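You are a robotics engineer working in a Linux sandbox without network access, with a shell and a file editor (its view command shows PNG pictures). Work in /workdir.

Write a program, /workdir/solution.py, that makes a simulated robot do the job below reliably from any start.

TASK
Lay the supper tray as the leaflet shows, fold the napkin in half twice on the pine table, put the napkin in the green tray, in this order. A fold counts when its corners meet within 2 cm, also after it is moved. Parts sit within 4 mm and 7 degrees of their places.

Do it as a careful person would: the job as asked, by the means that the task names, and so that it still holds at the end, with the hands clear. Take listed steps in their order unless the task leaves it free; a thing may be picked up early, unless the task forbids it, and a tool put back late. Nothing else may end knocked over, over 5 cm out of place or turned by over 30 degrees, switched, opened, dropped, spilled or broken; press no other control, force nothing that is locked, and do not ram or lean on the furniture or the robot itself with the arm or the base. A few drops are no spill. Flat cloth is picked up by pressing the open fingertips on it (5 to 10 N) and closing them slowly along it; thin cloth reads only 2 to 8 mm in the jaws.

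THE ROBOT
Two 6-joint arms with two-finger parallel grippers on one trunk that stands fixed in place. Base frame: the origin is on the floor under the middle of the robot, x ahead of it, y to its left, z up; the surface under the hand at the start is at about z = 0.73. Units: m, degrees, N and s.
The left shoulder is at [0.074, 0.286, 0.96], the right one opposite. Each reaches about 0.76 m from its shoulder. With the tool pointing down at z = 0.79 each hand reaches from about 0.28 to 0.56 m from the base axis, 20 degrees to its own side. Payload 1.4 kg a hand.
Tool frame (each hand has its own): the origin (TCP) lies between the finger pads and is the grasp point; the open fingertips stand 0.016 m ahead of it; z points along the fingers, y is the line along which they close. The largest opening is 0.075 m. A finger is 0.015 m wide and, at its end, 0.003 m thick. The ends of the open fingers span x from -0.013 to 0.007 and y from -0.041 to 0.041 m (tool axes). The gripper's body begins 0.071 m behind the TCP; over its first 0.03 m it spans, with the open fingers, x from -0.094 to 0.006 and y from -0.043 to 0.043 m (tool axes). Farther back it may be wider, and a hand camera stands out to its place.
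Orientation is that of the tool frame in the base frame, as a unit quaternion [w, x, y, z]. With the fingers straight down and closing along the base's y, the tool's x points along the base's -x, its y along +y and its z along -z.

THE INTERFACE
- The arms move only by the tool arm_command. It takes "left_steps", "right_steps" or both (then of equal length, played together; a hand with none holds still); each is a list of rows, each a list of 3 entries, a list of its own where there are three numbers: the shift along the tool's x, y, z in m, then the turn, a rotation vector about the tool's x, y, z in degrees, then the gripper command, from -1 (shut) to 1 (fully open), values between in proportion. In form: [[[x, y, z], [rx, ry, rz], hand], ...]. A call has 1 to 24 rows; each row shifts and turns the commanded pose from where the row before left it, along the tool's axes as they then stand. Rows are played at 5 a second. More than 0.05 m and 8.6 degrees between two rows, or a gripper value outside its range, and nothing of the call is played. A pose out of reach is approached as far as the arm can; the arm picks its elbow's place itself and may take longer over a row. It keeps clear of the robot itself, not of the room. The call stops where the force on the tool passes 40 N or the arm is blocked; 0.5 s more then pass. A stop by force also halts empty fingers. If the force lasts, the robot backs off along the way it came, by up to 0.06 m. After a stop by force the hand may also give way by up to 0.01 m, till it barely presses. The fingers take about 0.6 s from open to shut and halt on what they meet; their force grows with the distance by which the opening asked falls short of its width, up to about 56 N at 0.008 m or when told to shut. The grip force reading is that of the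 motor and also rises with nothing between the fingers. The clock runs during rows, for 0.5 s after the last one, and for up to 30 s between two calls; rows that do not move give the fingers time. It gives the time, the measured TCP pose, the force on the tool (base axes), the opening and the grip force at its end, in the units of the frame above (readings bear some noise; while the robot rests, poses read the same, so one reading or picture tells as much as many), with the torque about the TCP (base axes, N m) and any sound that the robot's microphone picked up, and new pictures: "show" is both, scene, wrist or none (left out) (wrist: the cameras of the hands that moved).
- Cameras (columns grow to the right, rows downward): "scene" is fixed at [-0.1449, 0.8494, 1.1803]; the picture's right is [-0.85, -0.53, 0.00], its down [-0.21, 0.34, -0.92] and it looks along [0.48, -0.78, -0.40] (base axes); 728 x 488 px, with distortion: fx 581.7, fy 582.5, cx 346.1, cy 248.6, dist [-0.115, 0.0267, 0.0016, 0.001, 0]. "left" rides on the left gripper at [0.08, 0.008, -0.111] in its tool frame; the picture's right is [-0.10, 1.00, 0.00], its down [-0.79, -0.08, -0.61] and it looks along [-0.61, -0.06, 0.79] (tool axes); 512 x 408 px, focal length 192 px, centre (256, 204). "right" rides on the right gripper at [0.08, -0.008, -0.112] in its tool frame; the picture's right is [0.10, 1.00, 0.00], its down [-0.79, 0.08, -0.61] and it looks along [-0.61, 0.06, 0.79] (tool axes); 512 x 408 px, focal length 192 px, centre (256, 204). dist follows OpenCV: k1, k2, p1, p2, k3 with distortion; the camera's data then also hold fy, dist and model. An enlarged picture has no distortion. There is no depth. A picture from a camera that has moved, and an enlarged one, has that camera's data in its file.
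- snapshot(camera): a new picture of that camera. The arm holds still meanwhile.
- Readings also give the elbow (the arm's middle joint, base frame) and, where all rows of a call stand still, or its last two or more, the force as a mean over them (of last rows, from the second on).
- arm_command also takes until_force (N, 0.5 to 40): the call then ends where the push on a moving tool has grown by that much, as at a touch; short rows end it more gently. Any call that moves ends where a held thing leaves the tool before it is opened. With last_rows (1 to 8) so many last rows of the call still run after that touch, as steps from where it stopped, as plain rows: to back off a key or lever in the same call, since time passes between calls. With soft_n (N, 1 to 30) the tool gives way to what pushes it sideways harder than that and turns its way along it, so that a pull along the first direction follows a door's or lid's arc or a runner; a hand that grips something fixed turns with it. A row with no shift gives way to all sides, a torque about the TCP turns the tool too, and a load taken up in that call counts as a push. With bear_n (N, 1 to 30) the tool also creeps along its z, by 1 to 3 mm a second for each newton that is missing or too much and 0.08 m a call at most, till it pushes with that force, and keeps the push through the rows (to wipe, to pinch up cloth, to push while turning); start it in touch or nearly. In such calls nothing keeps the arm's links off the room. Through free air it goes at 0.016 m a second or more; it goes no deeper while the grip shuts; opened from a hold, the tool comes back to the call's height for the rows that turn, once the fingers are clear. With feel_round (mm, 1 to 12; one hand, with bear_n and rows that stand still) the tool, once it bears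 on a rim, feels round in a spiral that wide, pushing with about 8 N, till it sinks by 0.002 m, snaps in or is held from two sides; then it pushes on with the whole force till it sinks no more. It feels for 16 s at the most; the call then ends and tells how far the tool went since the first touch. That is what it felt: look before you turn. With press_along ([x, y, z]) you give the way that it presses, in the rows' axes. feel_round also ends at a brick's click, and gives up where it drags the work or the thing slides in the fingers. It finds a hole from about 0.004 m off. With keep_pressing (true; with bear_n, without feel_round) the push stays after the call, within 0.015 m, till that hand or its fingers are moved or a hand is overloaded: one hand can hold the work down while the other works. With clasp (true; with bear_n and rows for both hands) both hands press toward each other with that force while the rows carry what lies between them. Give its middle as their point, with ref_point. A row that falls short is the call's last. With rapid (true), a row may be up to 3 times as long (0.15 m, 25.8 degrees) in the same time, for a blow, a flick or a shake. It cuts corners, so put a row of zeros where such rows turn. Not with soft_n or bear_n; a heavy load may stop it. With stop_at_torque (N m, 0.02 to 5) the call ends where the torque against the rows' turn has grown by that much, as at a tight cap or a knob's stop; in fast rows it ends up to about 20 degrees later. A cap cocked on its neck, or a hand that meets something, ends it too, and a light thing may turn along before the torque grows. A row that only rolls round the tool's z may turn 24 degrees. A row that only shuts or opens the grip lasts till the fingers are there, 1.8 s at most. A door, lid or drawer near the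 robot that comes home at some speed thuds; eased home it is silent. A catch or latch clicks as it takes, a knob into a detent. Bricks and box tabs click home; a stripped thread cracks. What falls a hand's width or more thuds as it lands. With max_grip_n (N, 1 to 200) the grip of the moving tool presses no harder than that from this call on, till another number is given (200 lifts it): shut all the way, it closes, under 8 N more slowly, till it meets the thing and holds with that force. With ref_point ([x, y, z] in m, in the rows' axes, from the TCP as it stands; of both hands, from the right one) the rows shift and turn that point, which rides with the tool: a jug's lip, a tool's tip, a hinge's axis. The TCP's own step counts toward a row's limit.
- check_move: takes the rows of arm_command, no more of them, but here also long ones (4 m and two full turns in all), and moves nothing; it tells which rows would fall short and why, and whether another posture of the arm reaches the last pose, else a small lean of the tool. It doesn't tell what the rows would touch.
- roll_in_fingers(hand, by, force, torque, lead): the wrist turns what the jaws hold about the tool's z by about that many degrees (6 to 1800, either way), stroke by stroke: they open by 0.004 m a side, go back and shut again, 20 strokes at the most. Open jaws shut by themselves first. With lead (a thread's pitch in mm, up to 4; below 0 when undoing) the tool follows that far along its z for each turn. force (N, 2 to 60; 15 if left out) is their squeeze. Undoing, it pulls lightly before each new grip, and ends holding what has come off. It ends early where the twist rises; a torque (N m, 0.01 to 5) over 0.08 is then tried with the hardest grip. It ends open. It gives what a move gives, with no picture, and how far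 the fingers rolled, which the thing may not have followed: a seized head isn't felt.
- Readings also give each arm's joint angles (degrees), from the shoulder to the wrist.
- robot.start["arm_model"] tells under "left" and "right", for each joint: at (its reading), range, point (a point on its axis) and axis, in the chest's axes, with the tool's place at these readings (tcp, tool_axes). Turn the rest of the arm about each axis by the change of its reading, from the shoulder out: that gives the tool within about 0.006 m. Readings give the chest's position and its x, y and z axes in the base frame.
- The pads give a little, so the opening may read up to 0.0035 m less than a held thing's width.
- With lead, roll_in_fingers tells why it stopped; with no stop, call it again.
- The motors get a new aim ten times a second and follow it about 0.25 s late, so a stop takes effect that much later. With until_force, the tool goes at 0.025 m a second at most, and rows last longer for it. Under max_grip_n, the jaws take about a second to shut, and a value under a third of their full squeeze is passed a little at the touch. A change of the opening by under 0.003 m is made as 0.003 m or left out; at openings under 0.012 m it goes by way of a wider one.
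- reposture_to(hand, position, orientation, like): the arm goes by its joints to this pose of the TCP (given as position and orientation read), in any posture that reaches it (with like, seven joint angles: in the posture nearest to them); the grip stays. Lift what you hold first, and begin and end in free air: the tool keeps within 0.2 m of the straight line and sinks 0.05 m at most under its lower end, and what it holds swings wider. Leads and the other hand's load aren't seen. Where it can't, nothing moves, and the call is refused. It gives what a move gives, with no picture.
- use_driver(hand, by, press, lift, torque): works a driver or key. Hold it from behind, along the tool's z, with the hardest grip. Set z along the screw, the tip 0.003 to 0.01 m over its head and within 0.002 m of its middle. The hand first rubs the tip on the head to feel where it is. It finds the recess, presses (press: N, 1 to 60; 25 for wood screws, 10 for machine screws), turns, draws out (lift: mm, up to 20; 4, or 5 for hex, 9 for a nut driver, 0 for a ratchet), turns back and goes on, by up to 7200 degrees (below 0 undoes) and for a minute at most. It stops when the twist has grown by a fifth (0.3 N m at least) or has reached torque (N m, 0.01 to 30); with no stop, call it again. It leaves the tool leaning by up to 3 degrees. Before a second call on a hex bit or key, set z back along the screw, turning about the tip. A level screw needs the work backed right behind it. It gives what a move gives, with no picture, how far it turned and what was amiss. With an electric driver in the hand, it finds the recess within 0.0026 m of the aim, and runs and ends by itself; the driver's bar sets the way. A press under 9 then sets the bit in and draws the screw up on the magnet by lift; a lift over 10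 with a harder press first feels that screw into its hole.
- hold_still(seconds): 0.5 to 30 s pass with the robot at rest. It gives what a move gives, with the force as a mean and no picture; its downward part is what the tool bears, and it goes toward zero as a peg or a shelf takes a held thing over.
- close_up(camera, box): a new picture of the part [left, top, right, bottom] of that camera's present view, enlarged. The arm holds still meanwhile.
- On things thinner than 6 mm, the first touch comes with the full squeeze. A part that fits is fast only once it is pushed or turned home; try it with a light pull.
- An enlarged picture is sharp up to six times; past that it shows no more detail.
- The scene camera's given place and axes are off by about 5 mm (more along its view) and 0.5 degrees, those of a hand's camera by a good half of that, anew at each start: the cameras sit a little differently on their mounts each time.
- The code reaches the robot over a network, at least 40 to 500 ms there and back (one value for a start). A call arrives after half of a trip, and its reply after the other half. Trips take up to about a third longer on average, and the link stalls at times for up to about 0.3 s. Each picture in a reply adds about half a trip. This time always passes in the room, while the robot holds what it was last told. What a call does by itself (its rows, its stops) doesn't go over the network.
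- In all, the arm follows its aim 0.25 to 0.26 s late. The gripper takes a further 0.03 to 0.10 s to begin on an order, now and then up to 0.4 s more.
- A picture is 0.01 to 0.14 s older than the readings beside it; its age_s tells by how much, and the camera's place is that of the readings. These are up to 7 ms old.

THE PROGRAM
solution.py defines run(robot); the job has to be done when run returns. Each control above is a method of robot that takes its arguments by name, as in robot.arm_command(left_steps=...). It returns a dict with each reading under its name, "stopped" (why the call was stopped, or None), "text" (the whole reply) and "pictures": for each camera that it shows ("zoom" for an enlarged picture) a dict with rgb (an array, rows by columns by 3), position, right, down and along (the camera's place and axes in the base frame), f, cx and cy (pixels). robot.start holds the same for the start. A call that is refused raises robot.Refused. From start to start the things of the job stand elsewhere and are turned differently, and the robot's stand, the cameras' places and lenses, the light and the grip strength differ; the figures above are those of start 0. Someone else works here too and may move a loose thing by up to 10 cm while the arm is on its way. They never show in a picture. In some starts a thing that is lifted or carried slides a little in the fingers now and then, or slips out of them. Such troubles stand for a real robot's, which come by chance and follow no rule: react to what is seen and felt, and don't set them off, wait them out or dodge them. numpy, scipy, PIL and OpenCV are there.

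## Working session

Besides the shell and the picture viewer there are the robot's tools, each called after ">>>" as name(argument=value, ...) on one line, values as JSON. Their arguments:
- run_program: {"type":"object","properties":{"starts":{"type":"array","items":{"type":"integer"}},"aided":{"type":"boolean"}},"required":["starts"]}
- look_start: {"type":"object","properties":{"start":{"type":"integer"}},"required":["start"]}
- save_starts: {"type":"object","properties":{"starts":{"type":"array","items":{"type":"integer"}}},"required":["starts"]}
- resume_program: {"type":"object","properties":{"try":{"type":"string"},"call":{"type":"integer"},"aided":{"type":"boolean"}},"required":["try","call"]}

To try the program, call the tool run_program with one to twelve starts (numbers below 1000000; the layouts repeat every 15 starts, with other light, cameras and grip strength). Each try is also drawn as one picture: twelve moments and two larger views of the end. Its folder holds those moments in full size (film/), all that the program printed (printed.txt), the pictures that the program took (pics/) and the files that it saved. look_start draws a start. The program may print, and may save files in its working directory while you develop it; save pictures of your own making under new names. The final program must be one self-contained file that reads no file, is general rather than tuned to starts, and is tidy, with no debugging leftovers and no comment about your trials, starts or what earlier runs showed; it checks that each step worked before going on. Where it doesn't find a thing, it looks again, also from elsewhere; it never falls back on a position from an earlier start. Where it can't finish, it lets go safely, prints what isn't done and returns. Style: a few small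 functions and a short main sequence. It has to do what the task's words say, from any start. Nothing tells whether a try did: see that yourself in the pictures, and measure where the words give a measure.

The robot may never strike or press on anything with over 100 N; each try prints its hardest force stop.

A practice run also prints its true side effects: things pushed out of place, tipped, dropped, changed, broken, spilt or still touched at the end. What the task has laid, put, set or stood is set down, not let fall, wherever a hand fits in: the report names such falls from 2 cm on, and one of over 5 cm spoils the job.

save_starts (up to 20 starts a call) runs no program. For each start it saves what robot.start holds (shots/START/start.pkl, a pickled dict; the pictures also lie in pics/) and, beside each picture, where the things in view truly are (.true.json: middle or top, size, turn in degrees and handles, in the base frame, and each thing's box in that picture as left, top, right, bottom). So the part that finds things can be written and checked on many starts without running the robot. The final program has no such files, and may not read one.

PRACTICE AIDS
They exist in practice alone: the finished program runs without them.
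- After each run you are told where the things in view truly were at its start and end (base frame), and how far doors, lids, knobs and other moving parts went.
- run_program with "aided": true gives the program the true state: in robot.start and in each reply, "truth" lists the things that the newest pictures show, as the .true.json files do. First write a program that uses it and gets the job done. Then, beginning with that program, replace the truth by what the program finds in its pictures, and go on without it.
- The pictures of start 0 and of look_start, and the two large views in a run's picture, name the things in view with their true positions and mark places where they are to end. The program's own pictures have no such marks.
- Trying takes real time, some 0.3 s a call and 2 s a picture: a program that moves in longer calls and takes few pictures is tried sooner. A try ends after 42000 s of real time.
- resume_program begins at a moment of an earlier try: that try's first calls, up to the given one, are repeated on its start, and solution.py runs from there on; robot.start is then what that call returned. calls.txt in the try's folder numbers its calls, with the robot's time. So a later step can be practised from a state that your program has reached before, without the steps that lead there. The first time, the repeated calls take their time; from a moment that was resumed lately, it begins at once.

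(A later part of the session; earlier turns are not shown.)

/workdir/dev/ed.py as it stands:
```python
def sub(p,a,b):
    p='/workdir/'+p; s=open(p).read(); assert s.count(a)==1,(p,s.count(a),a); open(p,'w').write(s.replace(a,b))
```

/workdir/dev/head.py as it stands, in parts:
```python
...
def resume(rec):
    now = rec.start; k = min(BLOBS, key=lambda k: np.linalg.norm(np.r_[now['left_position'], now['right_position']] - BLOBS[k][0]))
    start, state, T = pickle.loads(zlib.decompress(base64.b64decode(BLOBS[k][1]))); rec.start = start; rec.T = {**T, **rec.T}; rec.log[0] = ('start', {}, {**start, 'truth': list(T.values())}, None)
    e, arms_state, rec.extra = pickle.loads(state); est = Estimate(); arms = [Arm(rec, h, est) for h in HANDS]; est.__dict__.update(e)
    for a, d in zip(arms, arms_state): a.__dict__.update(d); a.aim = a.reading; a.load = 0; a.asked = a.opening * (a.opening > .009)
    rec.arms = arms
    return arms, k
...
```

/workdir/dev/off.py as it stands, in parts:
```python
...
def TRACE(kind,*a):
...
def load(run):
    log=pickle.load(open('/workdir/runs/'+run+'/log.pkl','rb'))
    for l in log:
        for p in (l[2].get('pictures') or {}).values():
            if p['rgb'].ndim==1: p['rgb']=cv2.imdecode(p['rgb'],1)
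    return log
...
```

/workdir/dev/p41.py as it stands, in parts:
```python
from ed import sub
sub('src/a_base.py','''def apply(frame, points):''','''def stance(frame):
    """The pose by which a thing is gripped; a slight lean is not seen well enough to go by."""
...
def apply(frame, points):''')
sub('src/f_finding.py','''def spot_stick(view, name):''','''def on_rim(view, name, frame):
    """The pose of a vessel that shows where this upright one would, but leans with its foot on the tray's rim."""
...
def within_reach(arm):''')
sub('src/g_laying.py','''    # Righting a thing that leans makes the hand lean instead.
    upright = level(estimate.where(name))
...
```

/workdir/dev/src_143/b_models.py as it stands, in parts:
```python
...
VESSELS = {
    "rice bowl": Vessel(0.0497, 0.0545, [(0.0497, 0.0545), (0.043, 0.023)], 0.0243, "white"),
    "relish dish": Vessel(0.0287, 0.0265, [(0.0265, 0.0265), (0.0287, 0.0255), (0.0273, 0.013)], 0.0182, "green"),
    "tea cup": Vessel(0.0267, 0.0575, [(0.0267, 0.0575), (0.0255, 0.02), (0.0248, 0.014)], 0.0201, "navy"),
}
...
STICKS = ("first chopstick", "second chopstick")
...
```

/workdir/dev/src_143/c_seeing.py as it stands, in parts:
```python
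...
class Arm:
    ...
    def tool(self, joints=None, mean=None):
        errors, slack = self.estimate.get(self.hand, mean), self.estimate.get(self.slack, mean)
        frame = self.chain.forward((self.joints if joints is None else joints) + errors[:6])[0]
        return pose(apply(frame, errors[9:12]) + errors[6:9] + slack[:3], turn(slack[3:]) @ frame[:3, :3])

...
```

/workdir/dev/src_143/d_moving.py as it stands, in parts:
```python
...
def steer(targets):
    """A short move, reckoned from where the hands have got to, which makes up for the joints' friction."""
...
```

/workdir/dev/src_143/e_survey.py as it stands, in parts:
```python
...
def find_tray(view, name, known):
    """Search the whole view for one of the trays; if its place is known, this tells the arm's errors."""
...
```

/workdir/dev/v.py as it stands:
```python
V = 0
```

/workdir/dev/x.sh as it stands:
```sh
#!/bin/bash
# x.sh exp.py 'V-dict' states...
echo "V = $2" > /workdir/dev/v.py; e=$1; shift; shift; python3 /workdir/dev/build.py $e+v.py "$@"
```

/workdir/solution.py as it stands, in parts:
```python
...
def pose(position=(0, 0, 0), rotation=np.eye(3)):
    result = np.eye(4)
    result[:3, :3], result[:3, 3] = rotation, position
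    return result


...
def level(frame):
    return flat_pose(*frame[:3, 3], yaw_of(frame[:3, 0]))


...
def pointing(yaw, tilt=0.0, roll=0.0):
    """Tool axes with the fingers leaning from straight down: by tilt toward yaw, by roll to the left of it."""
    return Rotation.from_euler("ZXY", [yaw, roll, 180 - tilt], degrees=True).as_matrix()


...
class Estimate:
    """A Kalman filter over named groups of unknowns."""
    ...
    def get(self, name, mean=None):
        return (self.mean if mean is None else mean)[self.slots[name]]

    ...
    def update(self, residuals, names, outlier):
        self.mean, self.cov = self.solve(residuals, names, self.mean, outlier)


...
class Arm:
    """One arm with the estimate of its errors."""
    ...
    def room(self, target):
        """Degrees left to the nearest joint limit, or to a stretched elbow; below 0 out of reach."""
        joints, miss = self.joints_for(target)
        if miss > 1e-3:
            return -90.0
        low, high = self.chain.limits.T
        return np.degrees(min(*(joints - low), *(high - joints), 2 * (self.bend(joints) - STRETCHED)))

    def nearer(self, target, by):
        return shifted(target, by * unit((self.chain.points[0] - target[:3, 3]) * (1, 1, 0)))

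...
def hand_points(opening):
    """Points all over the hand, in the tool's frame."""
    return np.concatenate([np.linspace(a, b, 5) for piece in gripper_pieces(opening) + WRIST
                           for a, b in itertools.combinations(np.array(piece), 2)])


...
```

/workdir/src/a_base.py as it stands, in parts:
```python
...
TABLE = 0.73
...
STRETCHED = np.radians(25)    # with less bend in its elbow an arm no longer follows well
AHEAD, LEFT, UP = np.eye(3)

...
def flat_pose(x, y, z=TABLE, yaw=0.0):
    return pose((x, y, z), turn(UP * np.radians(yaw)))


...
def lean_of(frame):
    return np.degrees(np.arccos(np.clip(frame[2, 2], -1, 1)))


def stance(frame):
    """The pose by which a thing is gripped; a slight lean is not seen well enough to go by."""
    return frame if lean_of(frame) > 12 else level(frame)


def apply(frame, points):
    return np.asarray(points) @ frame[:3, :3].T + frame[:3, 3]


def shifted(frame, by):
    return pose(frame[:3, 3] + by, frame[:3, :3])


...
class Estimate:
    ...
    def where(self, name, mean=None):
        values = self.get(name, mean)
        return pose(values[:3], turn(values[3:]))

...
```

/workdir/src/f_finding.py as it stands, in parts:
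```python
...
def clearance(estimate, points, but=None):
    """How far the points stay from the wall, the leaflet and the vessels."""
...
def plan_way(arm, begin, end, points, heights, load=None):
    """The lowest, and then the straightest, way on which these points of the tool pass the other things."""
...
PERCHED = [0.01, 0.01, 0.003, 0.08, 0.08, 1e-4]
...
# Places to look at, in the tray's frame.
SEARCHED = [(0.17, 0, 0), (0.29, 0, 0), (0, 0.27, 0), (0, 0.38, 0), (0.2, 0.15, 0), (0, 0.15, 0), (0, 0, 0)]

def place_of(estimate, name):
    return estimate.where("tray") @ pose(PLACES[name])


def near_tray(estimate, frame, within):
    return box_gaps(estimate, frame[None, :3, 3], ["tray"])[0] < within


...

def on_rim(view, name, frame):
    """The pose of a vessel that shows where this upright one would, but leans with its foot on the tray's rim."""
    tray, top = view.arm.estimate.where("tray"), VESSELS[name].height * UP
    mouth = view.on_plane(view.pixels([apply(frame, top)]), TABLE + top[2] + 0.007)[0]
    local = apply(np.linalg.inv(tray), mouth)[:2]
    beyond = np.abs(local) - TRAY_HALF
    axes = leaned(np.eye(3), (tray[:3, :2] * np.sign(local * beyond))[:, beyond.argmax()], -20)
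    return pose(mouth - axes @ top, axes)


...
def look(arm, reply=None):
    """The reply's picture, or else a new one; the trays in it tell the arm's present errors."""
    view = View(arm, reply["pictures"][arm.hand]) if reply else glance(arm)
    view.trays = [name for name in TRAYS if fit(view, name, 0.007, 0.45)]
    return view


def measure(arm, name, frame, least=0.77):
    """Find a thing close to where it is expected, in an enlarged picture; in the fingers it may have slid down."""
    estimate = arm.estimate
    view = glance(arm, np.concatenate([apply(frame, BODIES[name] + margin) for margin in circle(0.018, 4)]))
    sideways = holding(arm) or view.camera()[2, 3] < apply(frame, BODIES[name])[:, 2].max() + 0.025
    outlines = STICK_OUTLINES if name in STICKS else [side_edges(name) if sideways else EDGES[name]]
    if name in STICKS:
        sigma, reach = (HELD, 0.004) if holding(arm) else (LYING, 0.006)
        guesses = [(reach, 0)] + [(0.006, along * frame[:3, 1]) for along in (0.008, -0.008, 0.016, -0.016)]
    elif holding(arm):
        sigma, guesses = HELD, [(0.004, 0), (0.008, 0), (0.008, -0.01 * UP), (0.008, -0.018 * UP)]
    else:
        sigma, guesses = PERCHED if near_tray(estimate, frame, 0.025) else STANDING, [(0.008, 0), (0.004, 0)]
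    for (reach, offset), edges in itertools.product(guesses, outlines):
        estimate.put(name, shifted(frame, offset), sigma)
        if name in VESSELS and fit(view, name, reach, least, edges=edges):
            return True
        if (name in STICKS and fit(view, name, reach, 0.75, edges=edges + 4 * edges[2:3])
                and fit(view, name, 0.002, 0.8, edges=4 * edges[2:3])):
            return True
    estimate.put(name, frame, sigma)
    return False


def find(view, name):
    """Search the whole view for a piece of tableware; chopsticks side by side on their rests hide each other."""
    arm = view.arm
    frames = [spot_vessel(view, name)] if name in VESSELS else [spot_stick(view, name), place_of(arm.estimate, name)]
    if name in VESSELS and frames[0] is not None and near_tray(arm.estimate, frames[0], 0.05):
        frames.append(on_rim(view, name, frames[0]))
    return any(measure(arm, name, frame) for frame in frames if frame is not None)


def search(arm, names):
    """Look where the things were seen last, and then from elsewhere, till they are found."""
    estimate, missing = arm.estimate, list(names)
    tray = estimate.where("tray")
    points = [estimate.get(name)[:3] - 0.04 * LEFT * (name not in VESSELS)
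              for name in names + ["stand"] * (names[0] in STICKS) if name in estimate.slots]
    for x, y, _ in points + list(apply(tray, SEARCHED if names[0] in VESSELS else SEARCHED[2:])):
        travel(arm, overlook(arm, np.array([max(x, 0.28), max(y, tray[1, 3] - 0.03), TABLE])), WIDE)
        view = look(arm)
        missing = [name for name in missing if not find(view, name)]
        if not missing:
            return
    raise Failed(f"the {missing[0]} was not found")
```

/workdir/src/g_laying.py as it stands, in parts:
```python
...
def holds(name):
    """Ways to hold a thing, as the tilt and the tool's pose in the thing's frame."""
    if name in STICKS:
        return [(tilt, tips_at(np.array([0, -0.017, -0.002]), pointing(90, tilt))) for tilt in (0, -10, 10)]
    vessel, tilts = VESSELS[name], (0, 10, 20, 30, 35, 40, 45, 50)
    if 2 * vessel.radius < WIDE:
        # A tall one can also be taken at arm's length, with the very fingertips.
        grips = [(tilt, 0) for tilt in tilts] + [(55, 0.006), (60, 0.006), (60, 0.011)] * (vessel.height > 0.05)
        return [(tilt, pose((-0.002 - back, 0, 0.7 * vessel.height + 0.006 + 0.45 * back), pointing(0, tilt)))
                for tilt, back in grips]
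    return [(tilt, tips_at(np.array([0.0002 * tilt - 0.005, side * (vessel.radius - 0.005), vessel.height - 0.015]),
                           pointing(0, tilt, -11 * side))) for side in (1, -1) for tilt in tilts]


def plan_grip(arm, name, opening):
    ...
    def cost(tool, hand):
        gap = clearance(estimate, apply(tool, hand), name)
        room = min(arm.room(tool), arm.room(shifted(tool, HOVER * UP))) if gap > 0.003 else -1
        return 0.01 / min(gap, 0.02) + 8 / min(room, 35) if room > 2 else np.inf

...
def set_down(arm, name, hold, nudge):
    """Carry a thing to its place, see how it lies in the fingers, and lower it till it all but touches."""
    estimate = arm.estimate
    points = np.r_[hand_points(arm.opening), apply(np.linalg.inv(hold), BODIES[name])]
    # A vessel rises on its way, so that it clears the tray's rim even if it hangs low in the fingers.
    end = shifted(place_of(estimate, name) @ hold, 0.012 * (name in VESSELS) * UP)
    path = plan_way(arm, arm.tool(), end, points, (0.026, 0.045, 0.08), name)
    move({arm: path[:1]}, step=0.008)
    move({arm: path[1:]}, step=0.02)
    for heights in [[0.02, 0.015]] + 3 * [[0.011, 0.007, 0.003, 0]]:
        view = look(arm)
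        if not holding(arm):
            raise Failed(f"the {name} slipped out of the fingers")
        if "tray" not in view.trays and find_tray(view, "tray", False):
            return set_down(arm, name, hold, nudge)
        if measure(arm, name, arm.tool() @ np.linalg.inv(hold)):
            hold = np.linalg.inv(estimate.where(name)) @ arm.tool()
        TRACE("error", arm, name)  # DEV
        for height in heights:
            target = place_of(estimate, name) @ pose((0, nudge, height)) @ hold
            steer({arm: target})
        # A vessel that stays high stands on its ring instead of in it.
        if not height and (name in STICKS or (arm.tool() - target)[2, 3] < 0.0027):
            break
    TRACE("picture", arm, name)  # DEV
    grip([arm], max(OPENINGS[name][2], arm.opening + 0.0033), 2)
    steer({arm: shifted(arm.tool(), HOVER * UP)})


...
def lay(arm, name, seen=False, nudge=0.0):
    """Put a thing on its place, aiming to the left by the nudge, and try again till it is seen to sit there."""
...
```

View /workdir/dev/m1.jpg

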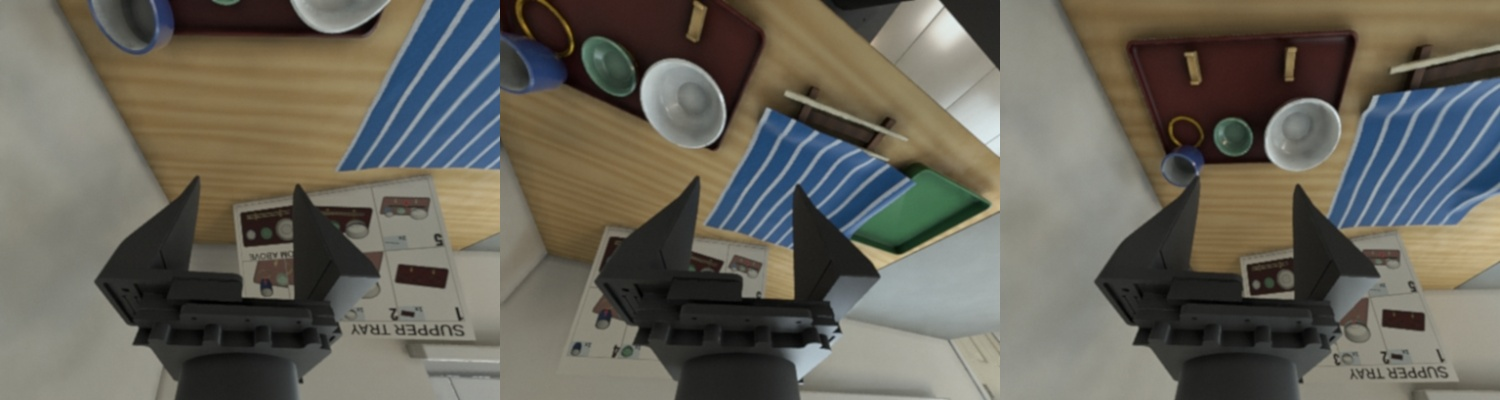

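```bash
cd /workdir/dev && cat > p42.py <<'E'
from ed import sub
sub('src/f_finding.py','''SEARCHED = [(0.17, 0, 0), (0.29, 0, 0), (0, 0.27, 0), (0, 0.38, 0), (0.2, 0.15, 0), (0, 0.15, 0), (0, 0, 0)]''',
'''SEARCHED = [(0.17, 0, 0), (0.29, 0, 0), (0.08, -0.03, 0),
            (0, 0.27, 0), (0, 0.38, 0), (0.2, 0.15, 0), (0, 0.15, 0), (0, 0, 0)]''')
sub('src/f_finding.py','SEARCHED[2:]','SEARCHED[3:]')
sub('src/f_finding.py','''        view = look(arm)
        missing =''','''        view = look(arm)
        if "tray" not in view.trays and near_tray(estimate, flat_pose(x, y), 0):
            find_tray(view, "tray", False)
        missing =''')
sub('src/g_laying.py','''    end = shifted(place_of(estimate, name) @ hold, 0.012 * (name in VESSELS) * UP)
    path = plan_way(arm, arm.tool(), end, points, (0.026, 0.045, 0.08), name)''','''    rise = 0.012 * (name in VESSELS) * UP
    begin = shifted(arm.tool(), 1.5 * rise * near_tray(estimate, estimate.where(name), 0.08))
    path = plan_way(arm, begin, shifted(place_of(estimate, name) @ hold, rise), points, (0.026, 0.045, 0.08), name)''')
sub('src/g_laying.py','''            steer({arm: target})
        # A vessel that''','''            if height > 0.01 or arm.force[2] < 10:
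                steer({arm: target})
        # A vessel that''')
sub('src/g_laying.py','''            look(arm)
            seen = measure(arm, name, place_of(estimate, name))''','''            seen = "tray" in look(arm).trays and measure(arm, name, place_of(estimate, name))''')
E
python3 p42.py; cd ../runs; for s in 605 609; do sed -n '/DROP rice/,/RESULT rice/p' 147_start$s/out.txt | grep "rice" | cut -c1-150; done; cd 147_start609/pics;  ls *.png | sed -n 25,45p | tr '\n' ' '
```

```text
DROP rice bowl 0.101 [0.485, -0.207, 0.77] 15
Trying the rice bowl again: test drop
   spot rice bowl 0.31 0.4 [ 0.522 -0.21 ]
   spot rice bowl 0.37 0.5 [ 0.508 -0.204]
   fit r rice bowl 48 16 10 0.51 arm [-0.1  0.1 -0.1] [-0.  0. -0.] at [ 0.5105 -0.2051  0.73  ] [ 0.1 -0.   0. ]
   fit r rice bowl 48 16 12 0.44 arm [-0.1  0.1 -0.1] [-0.  0. -0.] at [ 0.5105 -0.2049  0.73  ] [ 0.1 -0.  -0. ]
   fit r rice bowl 48 28 20 0.45 arm [ 1.1  1.  -0.1] [ 0. -0.  0.] at [ 0.4804 -0.2116  0.7411] [-3.3 23.4  0. ]
   fit r rice bowl 48 26 20 0.44 arm [ 0.2  0.7 -0. ] [0. 0. 0.] at [ 0.4858 -0.2104  0.7401] [-1.5 18.9  0. ]
   spot rice bowl 0.26 0.73 [ 0.62  -0.492]
   spot rice bowl 0.39 0.46 [ 0.48  -0.196]
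   fit r rice bowl 41 15 13 0.36 arm [0.8 0.8 0. ] [-0. -0.  0.] at [ 0.4742 -0.2005  0.7289] [-4.7  9.9 -0. ]
   spot rice bowl 0.35 0.78 [0.206 0.126]
   fit r rice bowl 48 18 13 0.54 arm [0.  0.  0.1] [-0.  0. -0.] at [0.2058 0.1256 0.73  ] [-0.  0. -0.]
   fit r rice bowl 48 17 13 0.38 arm [0.  0.  0.1] [-0.  0. -0.] at [0.2058 0.1256 0.73  ] [-0.  0.  0.]
   spot rice bowl 0.27 0.34 [ 0.49  -0.186]
   spot rice bowl 0.37 0.46 [ 0.49  -0.186]
   fit r rice bowl 42 20 17 0.43 arm [ 0.2 -0.   0. ] [ 0. -0.  0.] at [ 0.4886 -0.1858  0.7295] [ 0.1  3.1 -0. ]
   fit r rice bowl 42 22 18 0.44 arm [0.1 0.1 0. ] [ 0. -0.  0.] at [ 0.4894 -0.1865  0.7285] [-1.9  1.9  0. ]
   fit r rice bowl 43 21 16 0.44 arm [ 0.4 -0.  -0. ] [ 0. -0.  0.] at [ 0.4632 -0.1857  0.7409] [ 2.5 22.9 -0. ]
   fit r rice bowl 43 21 16 0.44 arm [ 0.4 -0.1 -0. ] [ 0. -0.  0.] at [ 0.4632 -0.1857  0.7409] [ 2.4 22.8 -0. ]
   spot rice bowl 0.29 0.39 [ 0.488 -0.198]
RESULT rice bowl FAILED the rice bowl was not found [0.504, -0.21, 0.766] 51
DROP rice bowl 0.087 [0.473, -0.206, 0.773] 11
Trying the rice bowl again: test drop
   spot rice bowl 0.21 0.25 [0.606 0.066]
   spot rice bowl 0.38 0.46 [ 0.506 -0.204]
   fit r rice bowl 48 17 10 0.89 arm [ 0.  -0.2  0.3] [ 0. -0.  0.] at [ 0.5051 -0.2031  0.7299] [-0.1 -0.  -0. ]
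   fit r rice bowl 48 17 9 0.98 arm [ 0.  -0.2  0.3] [ 0. -0.  0.] at [ 0.5051 -0.2031  0.7299] [-0.1 -0.  -0. ]
   fit r rice bowl 48 19 14 0.7 arm [-1.   0.1 -0. ] [-0.  0. -0.] at [ 0.4902 -0.2073  0.7405] [ 3.4 15.  -0. ]
   fit r rice bowl 48 15 10 0.35 arm [ 0.2 -0.6  0.2] [-0.  0.  0.] at [ 0.483  -0.203   0.7394] [ 3.9 20.7 -0. ]
   spot rice bowl 0.24 0.84 [ 0.64  -0.486]
   spot rice bowl 0.42 0.43 [ 0.496 -0.196]
   fit r rice bowl 42 15 9 0.88 arm [-0.1  0.1  0. ] [-0. -0.  0.] at [ 0.4965 -0.1986  0.73  ] [-0.  0. -0.]
   fit r rice bowl 43 15 9 0.8 arm [-0.   0.1 -0.1] [ 0. -0.  0.] at [ 0.4965 -0.1986  0.73  ] [-0.1  0.1 -0. ]
   spot rice bowl 0.39 0.8 [0.202 0.128]
   fit r rice bowl 46 18 14 0.62 arm [0.  0.2 0.1] [-0.  0. -0.] at [0.2023 0.1251 0.73  ] [ 0. -0. -0.]
   fit r rice bowl 48 17 14 0.3 arm [0.1 0.1 0.2] [ 0.  0. -0.] at [0.2023 0.1258 0.73  ] [-0.1 -0.  -0. ]
   spot rice bowl 0.21 0.26 [ 0.764 -0.2  ]
   spot rice bowl 0.33 0.43 [ 0.506 -0.2  ]
   spot rice bowl 0.31 0.8 [ 0.358 -0.494]
RESULT rice bowl FAILED the rice bowl was not found [0.494, -0.206, 0.766] 51
050_zoom.png 051_zoom.png 054_right.png 058_right.png 059_zoom.png 060_zoom.png 063_right.png 064_zoom.png 068_right.png 071_right.png 075_right.png 082_right.png 083_zoom.png 085_zoom.png 089_right.png 098_zoom.png 103_right.png 106_right.png 107_zoom.png 114_right.png 115_zoom.png 
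```

```bash
cd /workdir/dev && cat > p43.py <<'E'
from ed import sub
sub('src/f_finding.py','''def on_rim(view, name, frame):
    """The pose of a vessel that shows where this upright one would, but leans with its foot on the tray's rim."""''','''def tipped(view, name, frame, lean):
    """The pose of a vessel that shows where this upright one would, but leans away from the tray's rim."""''')
sub('src/f_finding.py','beyond.argmax()], -20)','beyond.argmax()], -lean)')
sub('src/f_finding.py','TABLE + top[2] + 0.007)[0]','TABLE + top[2] + 0.007 * (lean < 45))[0]')
sub('src/f_finding.py','''near_tray(arm.estimate, frames[0], 0.05):
        frames.append(on_rim(view, name, frames[0]))''','''near_tray(arm.estimate, frames[0], 0.08):
        frames += [tipped(view, name, frames[0], lean) for lean in (20, 50)]''')
sub('src/f_finding.py','''    else:
        sigma, guesses = PERCHED if''','''    elif lean_of(frame) > SLIGHT_LEAN:
        sigma, guesses = PERCHED, [(0.008, 0), (0.004, 0), (0.022, 0)]
    else:
        sigma, guesses = PERCHED if''')
sub('src/a_base.py','lean_of(frame) > 12','lean_of(frame) > SLIGHT_LEAN')
sub('src/a_base.py','''    """The pose by which a thing is gripped; a slight lean is not seen well enough to go by."""
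''','''    """The pose by which a thing is gripped."""
''')
sub('src/a_base.py','''AHEAD, LEFT''','''SLIGHT_LEAN = 12    # up to so many degrees, a thing's lean is not seen well enough to go by
AHEAD, LEFT''')
sub('src/g_laying.py','''        gap = clearance(estimate, apply(tool, hand), name)
''','''        points = apply(tool, hand)
        gap = clearance(estimate, points, name) * (name in STICKS or points[:, 2].min() > TABLE)
''')
E
python3 p43.py; sed -i 's/near_tray(estimate, frame, 0.025)/near_tray(estimate, frame, 0.02)/' ../src/f_finding.py; ./x.sh e53.py 0
```

```text
2162 lines
```

```bash
cd /workdir/dev && sed -i 's/near_tray(estimate, frame, 0.02)/near_tray(estimate, frame, 0.025)/' ../src/f_finding.py; ./x.sh e53.py 0
```

```text
2162 lines
```

>>> run_program(starts=[602,603,605,607,608,609,611], aided=true)

```text
start 602: the program ran to its end; ended at 268 s after 222 calls; force stops 0; side effects: none; picture: runs/148_start602/film.png
truly, at the start (base frame, m): rice bowl middle [0.527, -0.211, 0.757], turned 98.0 degrees; relish dish middle [0.48, -0.416, 0.743], turned 88.0 degrees; tea cup middle [0.563, -0.382, 0.759], turned 96.0 degrees; long chopstick middle [0.27, -0.046, 0.747], turned 100.0 degrees; long chopstick middle [0.308, -0.04, 0.747], turned 100.0 degrees; napkin middle [0.457, 0.002, 0.736], its own corners [[0.628, -0.159, 0.731], [0.611, 0.164, 0.732], [0.297, 0.149, 0.75], [0.314, -0.163, 0.755]], 98% lying open; pine table top [0.598, -0.06, 0.73], turned 90.0 degrees; basket top [0.368, 0.228, 0.735], turned -87.0 degrees; chopstick stand middle [0.289, -0.043, 0.736], turned -80.0 degrees; supper tray middle [0.333, -0.335, 0.742], turned -90.0 degrees; green tray middle [0.368, 0.228, 0.745], turned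 -87.0 degrees
truly, at the end (base frame, m): rice bowl middle [0.357, -0.256, 0.762], turned 89.0 degrees; relish dish middle [0.365, -0.352, 0.748], turned 89.0 degrees; tea cup middle [0.364, -0.427, 0.764], turned 89.0 degrees; long chopstick middle [0.27, -0.046, 0.747], turned 100.0 degrees; long chopstick middle [0.308, -0.04, 0.747], turned 100.0 degrees; napkin middle [0.457, 0.002, 0.736], its own corners [[0.628, -0.159, 0.731], [0.611, 0.164, 0.732], [0.297, 0.149, 0.75], [0.314, -0.163, 0.755]], 98% lying open; pine table top [0.598, -0.06, 0.73], turned 90.0 degrees; basket top [0.368, 0.228, 0.735], turned -87.0 degrees; supper tray middle [0.333, -0.335, 0.742], turned -90.0 degrees; green tray middle [0.368, 0.228, 0.745], turned -87.0 degrees; chopstick stand middle [0.289, -0.043, 0.736], turned -80.0 degrees

start 603: the program ran to its end; ended at 209 s after 181 calls; force stops 0; side effects: none; picture: runs/148_start603/film.png
truly, at the start (base frame, m): rice bowl middle [0.502, -0.192, 0.757], turned 67.0 degrees; relish dish middle [0.44, -0.312, 0.743], turned 60.0 degrees; tea cup middle [0.56, -0.415, 0.759], turned -74.0 degrees; long chopstick middle [0.233, 0.084, 0.747], turned 101.0 degrees; long chopstick middle [0.271, 0.092, 0.747], turned 101.0 degrees; napkin middle [0.417, 0.042, 0.732], its own corners [[0.544, -0.157, 0.731], [0.61, 0.159, 0.731], [0.3, 0.223, 0.751], [0.233, -0.076, 0.731]], 100% lying open; pine table top [0.548, -0.01, 0.73], turned 90.0 degrees; basket top [0.363, 0.327, 0.735], turned -92.0 degrees; supper tray middle [0.283, -0.285, 0.742], turned -90.0 degrees; chopstick stand middle [0.252, 0.088, 0.736], turned -79.0 degrees; green tray middle [0.363, 0.327, 0.745], turned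 -92.0 degrees
truly, at the end (base frame, m): rice bowl middle [0.305, -0.207, 0.762], turned 68.0 degrees; relish dish middle [0.312, -0.303, 0.748], turned 62.0 degrees; tea cup middle [0.434, -0.382, 0.756], turned -90.0 degrees; long chopstick middle [0.233, 0.084, 0.747], turned 101.0 degrees; long chopstick middle [0.271, 0.092, 0.747], turned 101.0 degrees; napkin middle [0.417, 0.042, 0.732], its own corners [[0.544, -0.157, 0.731], [0.61, 0.159, 0.731], [0.3, 0.223, 0.751], [0.233, -0.076, 0.731]], 100% lying open; pine table top [0.548, -0.01, 0.73], turned 90.0 degrees; basket top [0.363, 0.327, 0.735], turned -92.0 degrees; supper tray middle [0.283, -0.285, 0.742], turned -90.0 degrees; green tray middle [0.363, 0.327, 0.745], turned -92.0 degrees; chopstick stand middle [0.252, 0.088, 0.736], turned -79.0 degrees

start 605: the program ran to its end; ended at 172 s after 169 calls; force stops 0; side effects: none; picture: runs/148_start605/film.png
truly, at the start (base frame, m): rice bowl middle [0.551, -0.182, 0.757], turned -3.0 degrees; relish dish middle [0.693, -0.255, 0.743], turned -23.0 degrees; tea cup middle [0.689, -0.398, 0.759], turned 164.0 degrees; long chopstick middle [0.317, 0.026, 0.747], turned 75.0 degrees; long chopstick middle [0.354, 0.016, 0.747], turned 75.0 degrees; napkin middle [0.565, 0.021, 0.73], its own corners [[0.734, -0.143, 0.731], [0.727, 0.179, 0.731], [0.404, 0.177, 0.731], [0.412, -0.144, 0.731]], 100% lying open; pine table top [0.648, -0.01, 0.73], turned 90.0 degrees; basket top [0.406, 0.296, 0.735], turned -75.0 degrees; chopstick stand middle [0.335, 0.021, 0.736], turned -105.0 degrees; supper tray middle [0.383, -0.285, 0.742], turned -90.0 degrees; green tray middle [0.406, 0.296, 0.745], turned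 -75.0 degrees
truly, at the end (base frame, m): rice bowl middle [0.406, -0.207, 0.762], turned 14.0 degrees; relish dish middle [0.769, -0.293, 0.743], turned -27.0 degrees; tea cup middle [0.534, -0.367, 0.756], turned 89.0 degrees; long chopstick middle [0.317, 0.026, 0.747], turned 75.0 degrees; long chopstick middle [0.354, 0.016, 0.747], turned 75.0 degrees; napkin middle [0.565, 0.021, 0.73], its own corners [[0.734, -0.143, 0.731], [0.727, 0.179, 0.731], [0.404, 0.178, 0.731], [0.412, -0.144, 0.731]], 100% lying open; pine table top [0.648, -0.01, 0.73], turned 90.0 degrees; basket top [0.406, 0.296, 0.735], turned -75.0 degrees; supper tray middle [0.383, -0.285, 0.742], turned -90.0 degrees; green tray middle [0.406, 0.296, 0.745], turned -75.0 degrees; chopstick stand middle [0.335, 0.021, 0.736], turned -105.0 degrees

start 607: the program ran to its end; ended at 206 s after 207 calls; force stops 0; side effects: none; picture: runs/148_start607/film.png
truly, at the start (base frame, m): rice bowl middle [0.62, -0.2, 0.757], turned -170.0 degrees; relish dish middle [0.544, -0.357, 0.743], turned 109.0 degrees; tea cup middle [0.695, -0.385, 0.759], turned 22.0 degrees; long chopstick middle [0.29, 0.008, 0.747], turned 87.0 degrees; long chopstick middle [0.328, 0.005, 0.747], turned 87.0 degrees; napkin middle [0.507, 0.036, 0.731], its own corners [[0.673, -0.132, 0.731], [0.672, 0.191, 0.731], [0.351, 0.195, 0.735], [0.35, -0.124, 0.731]], 100% lying open; pine table top [0.648, -0.01, 0.73], turned 90.0 degrees; basket top [0.482, 0.301, 0.735], turned -89.0 degrees; chopstick stand middle [0.309, 0.006, 0.736], turned -93.0 degrees; supper tray middle [0.383, -0.285, 0.742], turned -90.0 degrees; green tray middle [0.482, 0.301, 0.745], turned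 -89.0 degrees
truly, at the end (base frame, m): rice bowl middle [0.406, -0.206, 0.762], turned 156.0 degrees; relish dish middle [0.411, -0.302, 0.748], turned 122.0 degrees; tea cup middle [0.413, -0.381, 0.764], turned 2.0 degrees; long chopstick middle [0.29, 0.008, 0.747], turned 87.0 degrees; long chopstick middle [0.328, 0.005, 0.747], turned 87.0 degrees; napkin middle [0.507, 0.036, 0.731], its own corners [[0.673, -0.132, 0.731], [0.672, 0.191, 0.731], [0.351, 0.195, 0.735], [0.35, -0.124, 0.731]], 100% lying open; pine table top [0.648, -0.01, 0.73], turned 90.0 degrees; basket top [0.482, 0.301, 0.735], turned -89.0 degrees; supper tray middle [0.383, -0.285, 0.742], turned -90.0 degrees; green tray middle [0.482, 0.301, 0.745], turned -89.0 degrees; chopstick stand middle [0.309, 0.006, 0.736], turned -93.0 degrees

start 608: the program ran to its end; ended at 342 s after 235 calls; force stops 0; side effects: none; picture: runs/148_start608/film.png
truly, at the start (base frame, m): rice bowl middle [0.533, -0.195, 0.757], turned -135.0 degrees; relish dish middle [0.445, -0.322, 0.743], turned 145.0 degrees; tea cup middle [0.55, -0.338, 0.759], turned -26.0 degrees; long chopstick middle [0.235, 0.055, 0.747], turned 88.0 degrees; long chopstick middle [0.273, 0.053, 0.747], turned 88.0 degrees; napkin middle [0.487, 0.024, 0.731], its own corners [[0.653, -0.145, 0.731], [0.654, 0.178, 0.731], [0.331, 0.186, 0.731], [0.33, -0.137, 0.731]], 100% lying open; pine table top [0.548, -0.01, 0.73], turned 90.0 degrees; basket top [0.354, 0.319, 0.735], turned -100.0 degrees; chopstick stand middle [0.254, 0.054, 0.736], turned -92.0 degrees; supper tray middle [0.283, -0.285, 0.742], turned -90.0 degrees; green tray middle [0.354, 0.319, 0.745], turned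 -100.0 degrees; supper tray leaflet middle [0.761, -0.09, 0.863], turned -81.0 degrees
truly, at the end (base frame, m): rice bowl middle [0.302, -0.207, 0.762], turned -130.0 degrees; relish dish middle [0.312, -0.304, 0.748], turned 141.0 degrees; tea cup middle [0.435, -0.382, 0.756], turned -87.0 degrees; long chopstick middle [0.235, 0.055, 0.747], turned 88.0 degrees; long chopstick middle [0.273, 0.053, 0.747], turned 88.0 degrees; napkin middle [0.487, 0.024, 0.731], its own corners [[0.653, -0.145, 0.731], [0.654, 0.178, 0.731], [0.331, 0.186, 0.731], [0.33, -0.137, 0.731]], 100% lying open; pine table top [0.548, -0.01, 0.73], turned 90.0 degrees; basket top [0.354, 0.319, 0.735], turned -100.0 degrees; supper tray middle [0.281, -0.285, 0.742], turned -90.0 degrees; green tray middle [0.354, 0.319, 0.745], turned -100.0 degrees; chopstick stand middle [0.254, 0.054, 0.736], turned -92.0 degrees

start 609: the program ran to its end; ended at 223 s after 203 calls; force stops 0; side effects: none; picture: runs/148_start609/film.png
truly, at the start (base frame, m): rice bowl middle [0.616, -0.17, 0.757], turned 131.0 degrees; relish dish middle [0.693, -0.307, 0.743], turned 80.0 degrees; tea cup middle [0.561, -0.358, 0.759], turned -165.0 degrees; long chopstick middle [0.319, 0.01, 0.747], turned 93.0 degrees; long chopstick middle [0.357, 0.012, 0.747], turned 93.0 degrees; napkin middle [0.54, 0.046, 0.732], its own corners [[0.688, -0.137, 0.731], [0.719, 0.184, 0.731], [0.404, 0.191, 0.768], [0.368, -0.093, 0.734]], 100% lying open; pine table top [0.648, -0.01, 0.73], turned 90.0 degrees; basket top [0.452, 0.296, 0.735], turned -90.0 degrees; supper tray middle [0.383, -0.285, 0.742], turned -90.0 degrees; chopstick stand middle [0.338, 0.011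, 0.736], turned -87.0 degrees; green tray middle [0.452, 0.296, 0.745], turned -90.0 degrees
truly, at the end (base frame, m): rice bowl middle [0.404, -0.206, 0.762], turned 127.0 degrees; relish dish middle [0.414, -0.303, 0.748], turned 157.0 degrees; tea cup middle [0.528, -0.379, 0.756], turned -94.0 degrees; long chopstick middle [0.319, 0.01, 0.747], turned 93.0 degrees; long chopstick middle [0.357, 0.012, 0.747], turned 93.0 degrees; napkin middle [0.54, 0.046, 0.732], its own corners [[0.688, -0.137, 0.731], [0.719, 0.184, 0.731], [0.404, 0.191, 0.768], [0.368, -0.093, 0.734]], 100% lying open; pine table top [0.648, -0.01, 0.73], turned 90.0 degrees; basket top [0.452, 0.296, 0.735], turned -90.0 degrees; supper tray middle [0.383, -0.285, 0.742], turned -90.0 degrees; green tray middle [0.452, 0.296, 0.745], turned -90.0 degrees; chopstick stand middle [0.338, 0.011, 0.736], turned -87.0 degrees

start 611: the program ran to its end; ended at 286 s after 244 calls; force stops 0; side effects: none; picture: runs/148_start611/film.png
truly, at the start (base frame, m): rice bowl middle [0.57, -0.18, 0.757], turned -69.0 degrees; relish dish middle [0.514, -0.416, 0.743], turned 4.0 degrees; tea cup middle [0.516, -0.33, 0.759], turned -162.0 degrees; long chopstick middle [0.223, 0.01, 0.747], turned 101.0 degrees; long chopstick middle [0.26, 0.017, 0.747], turned 101.0 degrees; napkin middle [0.452, 0.048, 0.73], its own corners [[0.608, -0.129, 0.731], [0.627, 0.193, 0.731], [0.305, 0.218, 0.731], [0.286, -0.104, 0.731]], 100% lying open; pine table top [0.548, -0.01, 0.73], turned 90.0 degrees; basket top [0.296, 0.334, 0.735], turned -92.0 degrees; supper tray middle [0.283, -0.285, 0.742], turned -90.0 degrees; chopstick stand middle [0.242, 0.013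, 0.736], turned -79.0 degrees; green tray middle [0.296, 0.334, 0.745], turned -92.0 degrees
truly, at the end (base frame, m): rice bowl middle [0.301, -0.215, 0.762], turned -71.0 degrees; relish dish middle [0.312, -0.309, 0.748], turned -47.0 degrees; tea cup middle [0.312, -0.384, 0.764], turned -151.0 degrees; long chopstick middle [0.223, 0.01, 0.747], turned 101.0 degrees; long chopstick middle [0.26, 0.017, 0.747], turned 101.0 degrees; napkin middle [0.452, 0.048, 0.73], its own corners [[0.608, -0.129, 0.731], [0.627, 0.193, 0.731], [0.305, 0.218, 0.731], [0.286, -0.104, 0.731]], 100% lying open; pine table top [0.548, -0.01, 0.73], turned 90.0 degrees; basket top [0.296, 0.334, 0.735], turned -92.0 degrees; supper tray middle [0.281, -0.293, 0.742], turned -89.0 degrees; green tray middle [0.296, 0.334, 0.745], turned -92.0 degrees; chopstick stand middle [0.242, 0.013, 0.736], turned -79.0 degrees
```

```bash
cd /workdir && cp dev/final_143.py solution.py; for d in runs/148_*; do echo "== $d"; grep -E "DROP|RESULT|Trying|Error" $d/out.txt | grep -v "test drop" | sed -E 's/; the commanded.*//; s/a move was stopped: stopped in//; s/est-true.*true-place//; s/ yaw.*//' | cut -c1-150; done
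```

```text
== runs/148_start602
DROP rice bowl 0.084 [0.414, -0.26, 0.773] 0
RESULT rice bowl ok   ERR rice bowl  [ 0.5  1.  -0.2] tilt 0.5 0
DROP relish dish 0.083 [0.405, -0.351, 0.756] 32
RESULT relish dish ok   ERR relish dish  [ 2.   1.  -0.2] tilt 0.5 0
DROP tea cup 0.067 [0.395, -0.431, 0.772] 10
RESULT tea cup ok   ERR tea cup  [1.  2.  0.3] tilt 0.9 0
== runs/148_start603
DROP rice bowl 0.105 [0.391, -0.206, 0.768] 16
RESULT rice bowl ok   ERR rice bowl  [-0.5 -0.  -0.2] tilt 0.7 0
DROP relish dish 0.072 [0.352, -0.306, 0.755] 26
RESULT relish dish ok   ERR relish dish  [-1.  -0.  -0.2] tilt 0.3 0
DROP tea cup 0.087 [0.373, -0.382, 0.775] 5
RESULT tea cup FAILED the tea cup was not found [0.434, -0.382, 0.756] 89
== runs/148_start605
DROP rice bowl 0.101 [0.485, -0.207, 0.77] 15
RESULT rice bowl ok   ERR rice bowl  [ 0.5 -0.  -0.2] tilt 2.2 0
Trying the relish dish again: the relish dish is no longer there
Trying the relish dish again: the relish dish can't be reached
Trying the relish dish again: the relish dish can't be reached
Trying the relish dish again: the relish dish can't be reached
Trying the relish dish again: the relish dish can't be reached
Trying the relish dish again: the relish dish can't be reached
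Trying the relish dish again: the relish dish can't be reached
RESULT relish dish FAILED the relish dish is not in its place [0.769, -0.293, 0.743] 0
DROP tea cup 0.094 [0.534, -0.367, 0.756] 89
RESULT tea cup FAILED the tea cup was not found [0.534, -0.367, 0.756] 89
== runs/148_start607
DROP rice bowl 0.102 [0.485, -0.21, 0.77] 14
RESULT rice bowl ok   ERR rice bowl  [ 0.5  1.  -0.2] tilt 2.6 0
DROP relish dish 0.107 [0.489, -0.309, 0.747] 12
RESULT relish dish ok   ERR relish dish  [-2.   1.  -0.2] tilt 0.2 0
DROP tea cup 0.076 [0.447, -0.376, 0.77] 28
RESULT tea cup ok   ERR tea cup  [-0.  -2.   0.3] tilt 1.5 0
== runs/148_start608
DROP rice bowl 0.109 [0.395, -0.205, 0.767] 15
RESULT rice bowl ok   ERR rice bowl  [-0.5 -1.  -0.2] tilt 0.3 0
DROP relish dish 0.11 [0.397, -0.307, 0.743] 0
RESULT relish dish ok   ERR relish dish  [ 1.  -1.  -0.2] tilt 0.7 0
DROP tea cup 0.093 [0.381, -0.382, 0.773] 9
RESULT tea cup FAILED the tea cup was not found [0.435, -0.382, 0.756] 89
== runs/148_start609
DROP rice bowl 0.087 [0.471, -0.208, 0.773] 10
RESULT rice bowl ok   ERR rice bowl  [-1.5  1.  -0.2] tilt 2.0 0
DROP relish dish 0.079 [0.454, -0.294, 0.755] 30
Trying the relish dish again: the relish dish is no longer there
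RESULT relish dish ok   ERR relish dish  [ 1.  -0.  -0.2] tilt 0.4 0
DROP tea cup 0.091 [0.483, -0.374, 0.772] 21
RESULT tea cup FAILED the tea cup was not found [0.528, -0.379, 0.756] 89
== runs/148_start611
DROP rice bowl 0.084 [0.371, -0.205, 0.773] 9
RESULT rice bowl ok   ERR rice bowl  [ 0.5 -0.  -0.2] tilt 0.7 0
DROP relish dish 0.101 [0.389, -0.299, 0.747] 12
RESULT relish dish ok   ERR relish dish  [ 0.7  1.5 -0.2] tilt 1.0 0
DROP tea cup 0.074 [0.353, -0.381, 0.774] 8
RESULT tea cup ok   ERR tea cup  [-0.6  2.5  0.3] tilt 1.2 0
```

```bash
cd /workdir/dev && grep -l "can't be reached" ../runs/*/out.txt ../runs/*/printed.txt | tail; python3 build.py final && cp ../solution.py cur.py && cp final_143.py ../solution.py; cat > t180.py <<'E'
import pickle,types,numpy as np, cur as S
log=pickle.load(open('/workdir/runs/148_start605/log.pkl','rb'))
st=log[0][2]; est=S.Estimate(); arms=[S.Arm(types.SimpleNamespace(start=st),h,est) for h in S.HANDS]
e,A,_=pickle.loads(log[-1][3]); est.__dict__.update(e)
for a,d in zip(arms,A): a.__dict__.update(d)
r=arms[1]; W=S.level(est.where('relish dish')); print(W[:3,3], est.get('leaflet'), np.degrees(r.chain.limits).round())
for tilt in (45,50,53,56,60,65,70):
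  for back in (0,0.006,0.011,0.03):
    T=W@S.pose((-0.002-back,0,0.7*0.0265+0.006+0.45*min(back,.011)),S.pointing(0,tilt)); P=S.apply(T,S.hand_points(0.075))
    print(tilt,back,'room %.1f'%r.room(T),'low %.3f'%(P[:,2].min()-S.TABLE),'gap %.3f'%S.clearance(est,P,'relish dish'), 'need', next(k for k in range(0,99) if r.room(S.shifted(r.nearer(T,k/1e3),0*S.UP))>2))
E
python3 t180.py; cat moved.py | head -30
```

```text
../runs/012_start57/out.txt
../runs/030_start132/out.txt
../runs/079_start290/out.txt
../runs/148_start605/out.txt
1974 lines
[ 0.76980202 -0.29257303  0.73006695] [ 0.90373904 -0.1775872   0.73        0.          0.          0.17453293] [[-148.  173.]
 [ -88.  118.]
 [   2.  175.]
 [ -88.   88.]
 [   2.  178.]
 [-118.  118.]]
45 0 room -90.0 low 0.009 gap 0.053 need 42
45 0.006 room -90.0 low 0.012 gap 0.061 need 36
45 0.011 room -90.0 low 0.014 gap 0.067 need 31
45 0.03 room -90.0 low 0.014 gap 0.079 need 12
50 0 room -90.0 low 0.010 gap 0.054 need 26
50 0.006 room -90.0 low 0.012 gap 0.062 need 19
50 0.011 room -90.0 low 0.015 gap 0.068 need 14
50 0.03 room 17.5 low 0.015 gap 0.077 need 0
53 0 room -90.0 low 0.005 gap 0.054 need 16
53 0.006 room -90.0 low 0.008 gap 0.062 need 10
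53 0.011 room -34.8 low 0.010 gap 0.069 need 5
53 0.03 room 36.4 low 0.010 gap 0.077 need 0
56 0 room -90.0 low -0.002 gap 0.055 need 8
56 0.006 room -3.2 low 0.000 gap 0.062 need 2
56 0.011 room 14.4 low 0.003 gap 0.069 need 0
56 0.03 room 43.3 low 0.003 gap 0.075 need 0
60 0 room 11.7 low -0.012 gap 0.054 need 0
60 0.006 room 26.6 low -0.009 gap 0.062 need 0
60 0.011 room 36.4 low -0.007 gap 0.068 need 0
60 0.03 room 45.0 low -0.007 gap 0.068 need 0
65 0 room 35.8 low -0.024 gap 0.054 need 0
65 0.006 room 38.9 low -0.021 gap 0.062 need 0
65 0.011 room 40.8 low -0.019 gap 0.068 need 0
65 0.03 room 45.8 low -0.019 gap 0.060 need 0
70 0 room 37.4 low -0.035 gap 0.053 need 0
70 0.006 room 39.6 low -0.032 gap 0.061 need 0
70 0.011 room 41.3 low -0.030 gap 0.068 need 0
70 0.03 room 45.7 low -0.030 gap 0.053 need 0
import pickle,glob,sys,numpy as np
for d in sorted(sum([glob.glob('/workdir/runs/%s*'%r) for r in sys.argv[1:]],[])):
    try: log=pickle.load(open(d+'/log.pkl','rb'))
    except Exception: continue
    T={};shut={}
    for i,(n,k,r,*_) in enumerate(log):
        if any(row[2]<-.9 for h in('left','right') for row in k.get(h+'_steps',[])) and n=='arm_command': shut={x:1 for x in T}
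        st=[t for t in r.get('truth') or [] if t['name']=='long chopstick']
        L=[t for t in r.get('truth') or [] if t['name']!='long chopstick' and 'centre' in t]
        if len(st)==2: L.append({'name':'sticks','centre':np.add(st[0]['centre'],st[1]['centre'])})
        for t in L:
            c=np.array(t['centre']); x=t['name']
            if x in T and np.linalg.norm(c-T[x])>.02 and (not shut.get(x) or 'tray' in x or 'stand' in x) and min(r.get('right_opening',1),r.get('left_opening',1))>0: print(d[-12:],i,x,(c-T[x]).round(3))
            T[x]=c; shut[x]=0
```

```bash
cd /workdir/dev && cat > p44.py <<'E'
from ed import sub
sub('src/g_laying.py','''        # A tall one can also be taken at arm's length, with the very fingertips.
        grips = [(tilt, 0) for tilt in tilts] + [(55, 0.006), (60, 0.006), (60, 0.011)] * (vessel.height > 0.05)
''','''        # At arm's length it is taken with the very fingertips.
        far = [(55, 0.006), (60, 0.006), (60, 0.011)] if vessel.height > 0.05 else [(54, 0.006), (56, 0.011)]
''')
sub('src/g_laying.py','for tilt, back in grips]','for tilt, back in [(tilt, 0) for tilt in tilts] + far]')
sub('src/g_laying.py','clearance(estimate, points, name) * (name in STICKS or points[:, 2].min() > TABLE)','min(clearance(estimate, points, name), 2.5 * (points[:, 2].min() - TABLE) if name in VESSELS else 1)')
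E
python3 p44.py; grep -n -B8 -A3 "can't be reached" ../runs/148_start605/out.txt | head -14 | cut -c1-150; cat > e54.py <<'E'
def main(r):
    arms, k = resume(r); left, right = arms
    lay(right, 'relish dish'); print('RESULT ok', end=''); TRACE('error', right, 'relish dish')
E
```

```text
170-   way 0 0.5 0.0 0.012
171-#81 t=101.7   r5 [ 0.607 -0.254  0.905] F[4.2, -0.4, -0.3] o=75.1 g=0
172-#82 snapshot {'camera': 'right'}
173-   spot relish dish 0.69 0.61 [ 0.778 -0.292]
174-#83 close_up {'camera': 'right', 'box': [196, 133, 260, 197]}
175-   fit r relish dish 48 48 48 0.1 arm [ 0.1 -0.1 -1.1] [-0.   0.2 -0. ] at [ 0.7712 -0.2888  0.7301] [ 0.2 -0.3  0. ]
176-   off relish dish [355.7  11.9  -4.9] 0.4
177-#84 t=103.1   r2 [ 0.606 -0.254  0.905] F[1.6, 0.4, 0.4] o=75.1 g=0
178:Trying the relish dish again: the relish dish can't be reached
179-   way 0 0.5 0.0 0.012
180-#86 t=105.7   r3 [ 0.656 -0.284  0.898] F[0.9, 0.8, 0.6] o=75.1 g=0
181-#87 snapshot {'camera': 'right'}
182-   spot relish dish 0.71 0.62 [ 0.772 -0.294]
183-#88 close_up {'camera': 'right', 'box': [214, 88, 278, 152]}
```

```bash
cd /workdir/dev && sed -n 81,85p ../runs/148_start605/calls.txt; ./x.sh e54.py 0 148_605:80
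```

```text
81 101.7 s arm_command
82 101.8 s snapshot
83 102.0 s close_up
84 103.1 s arm_command
85 104.5 s check_move
2143 lines
```

>>> resume_program(try="148_start605", call=80, aided=true)

```text
start 605: the program ran to its end; ended at 131 s after 35 calls; force stops 0; side effects: none; picture: runs/149_start605/film.png
truly, at the start (base frame, m): rice bowl middle [0.551, -0.182, 0.757], turned -3.0 degrees; relish dish middle [0.693, -0.255, 0.743], turned -23.0 degrees; tea cup middle [0.689, -0.398, 0.759], turned 164.0 degrees; long chopstick middle [0.317, 0.026, 0.747], turned 75.0 degrees; long chopstick middle [0.354, 0.016, 0.747], turned 75.0 degrees; napkin middle [0.565, 0.021, 0.73], its own corners [[0.734, -0.143, 0.731], [0.727, 0.179, 0.731], [0.404, 0.177, 0.731], [0.412, -0.144, 0.731]], 100% lying open; pine table top [0.648, -0.01, 0.73], turned 90.0 degrees; basket top [0.406, 0.296, 0.735], turned -75.0 degrees; chopstick stand middle [0.335, 0.021, 0.736], turned -105.0 degrees; supper tray middle [0.383, -0.285, 0.742], turned -90.0 degrees; green tray middle [0.406, 0.296, 0.745], turned -75.0 degrees
truly, at the end (base frame, m): rice bowl middle [0.406, -0.207, 0.762], turned 14.0 degrees; relish dish middle [0.414, -0.304, 0.748], turned 18.0 degrees; tea cup middle [0.689, -0.398, 0.759], turned 164.0 degrees; long chopstick middle [0.317, 0.026, 0.747], turned 75.0 degrees; long chopstick middle [0.354, 0.016, 0.747], turned 75.0 degrees; napkin middle [0.565, 0.021, 0.73], its own corners [[0.734, -0.143, 0.731], [0.727, 0.179, 0.731], [0.404, 0.178, 0.731], [0.412, -0.144, 0.731]], 100% lying open; pine table top [0.648, -0.01, 0.73], turned 90.0 degrees; basket top [0.406, 0.296, 0.735], turned -75.0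 degrees; supper tray middle [0.383, -0.285, 0.742], turned -90.0 degrees; green tray middle [0.406, 0.296, 0.745], turned -75.0 degrees; chopstick stand middle [0.335, 0.021, 0.736], turned -105.0 degrees
solution.py:452: RuntimeWarning: divide by zero encountered in divide
  gains = GRIPPER_GREY / gripper * gripper[1]
solution.py:452: RuntimeWarning: invalid value encountered in multiply
  gains = GRIPPER_GREY / gripper * gripper[1]
```

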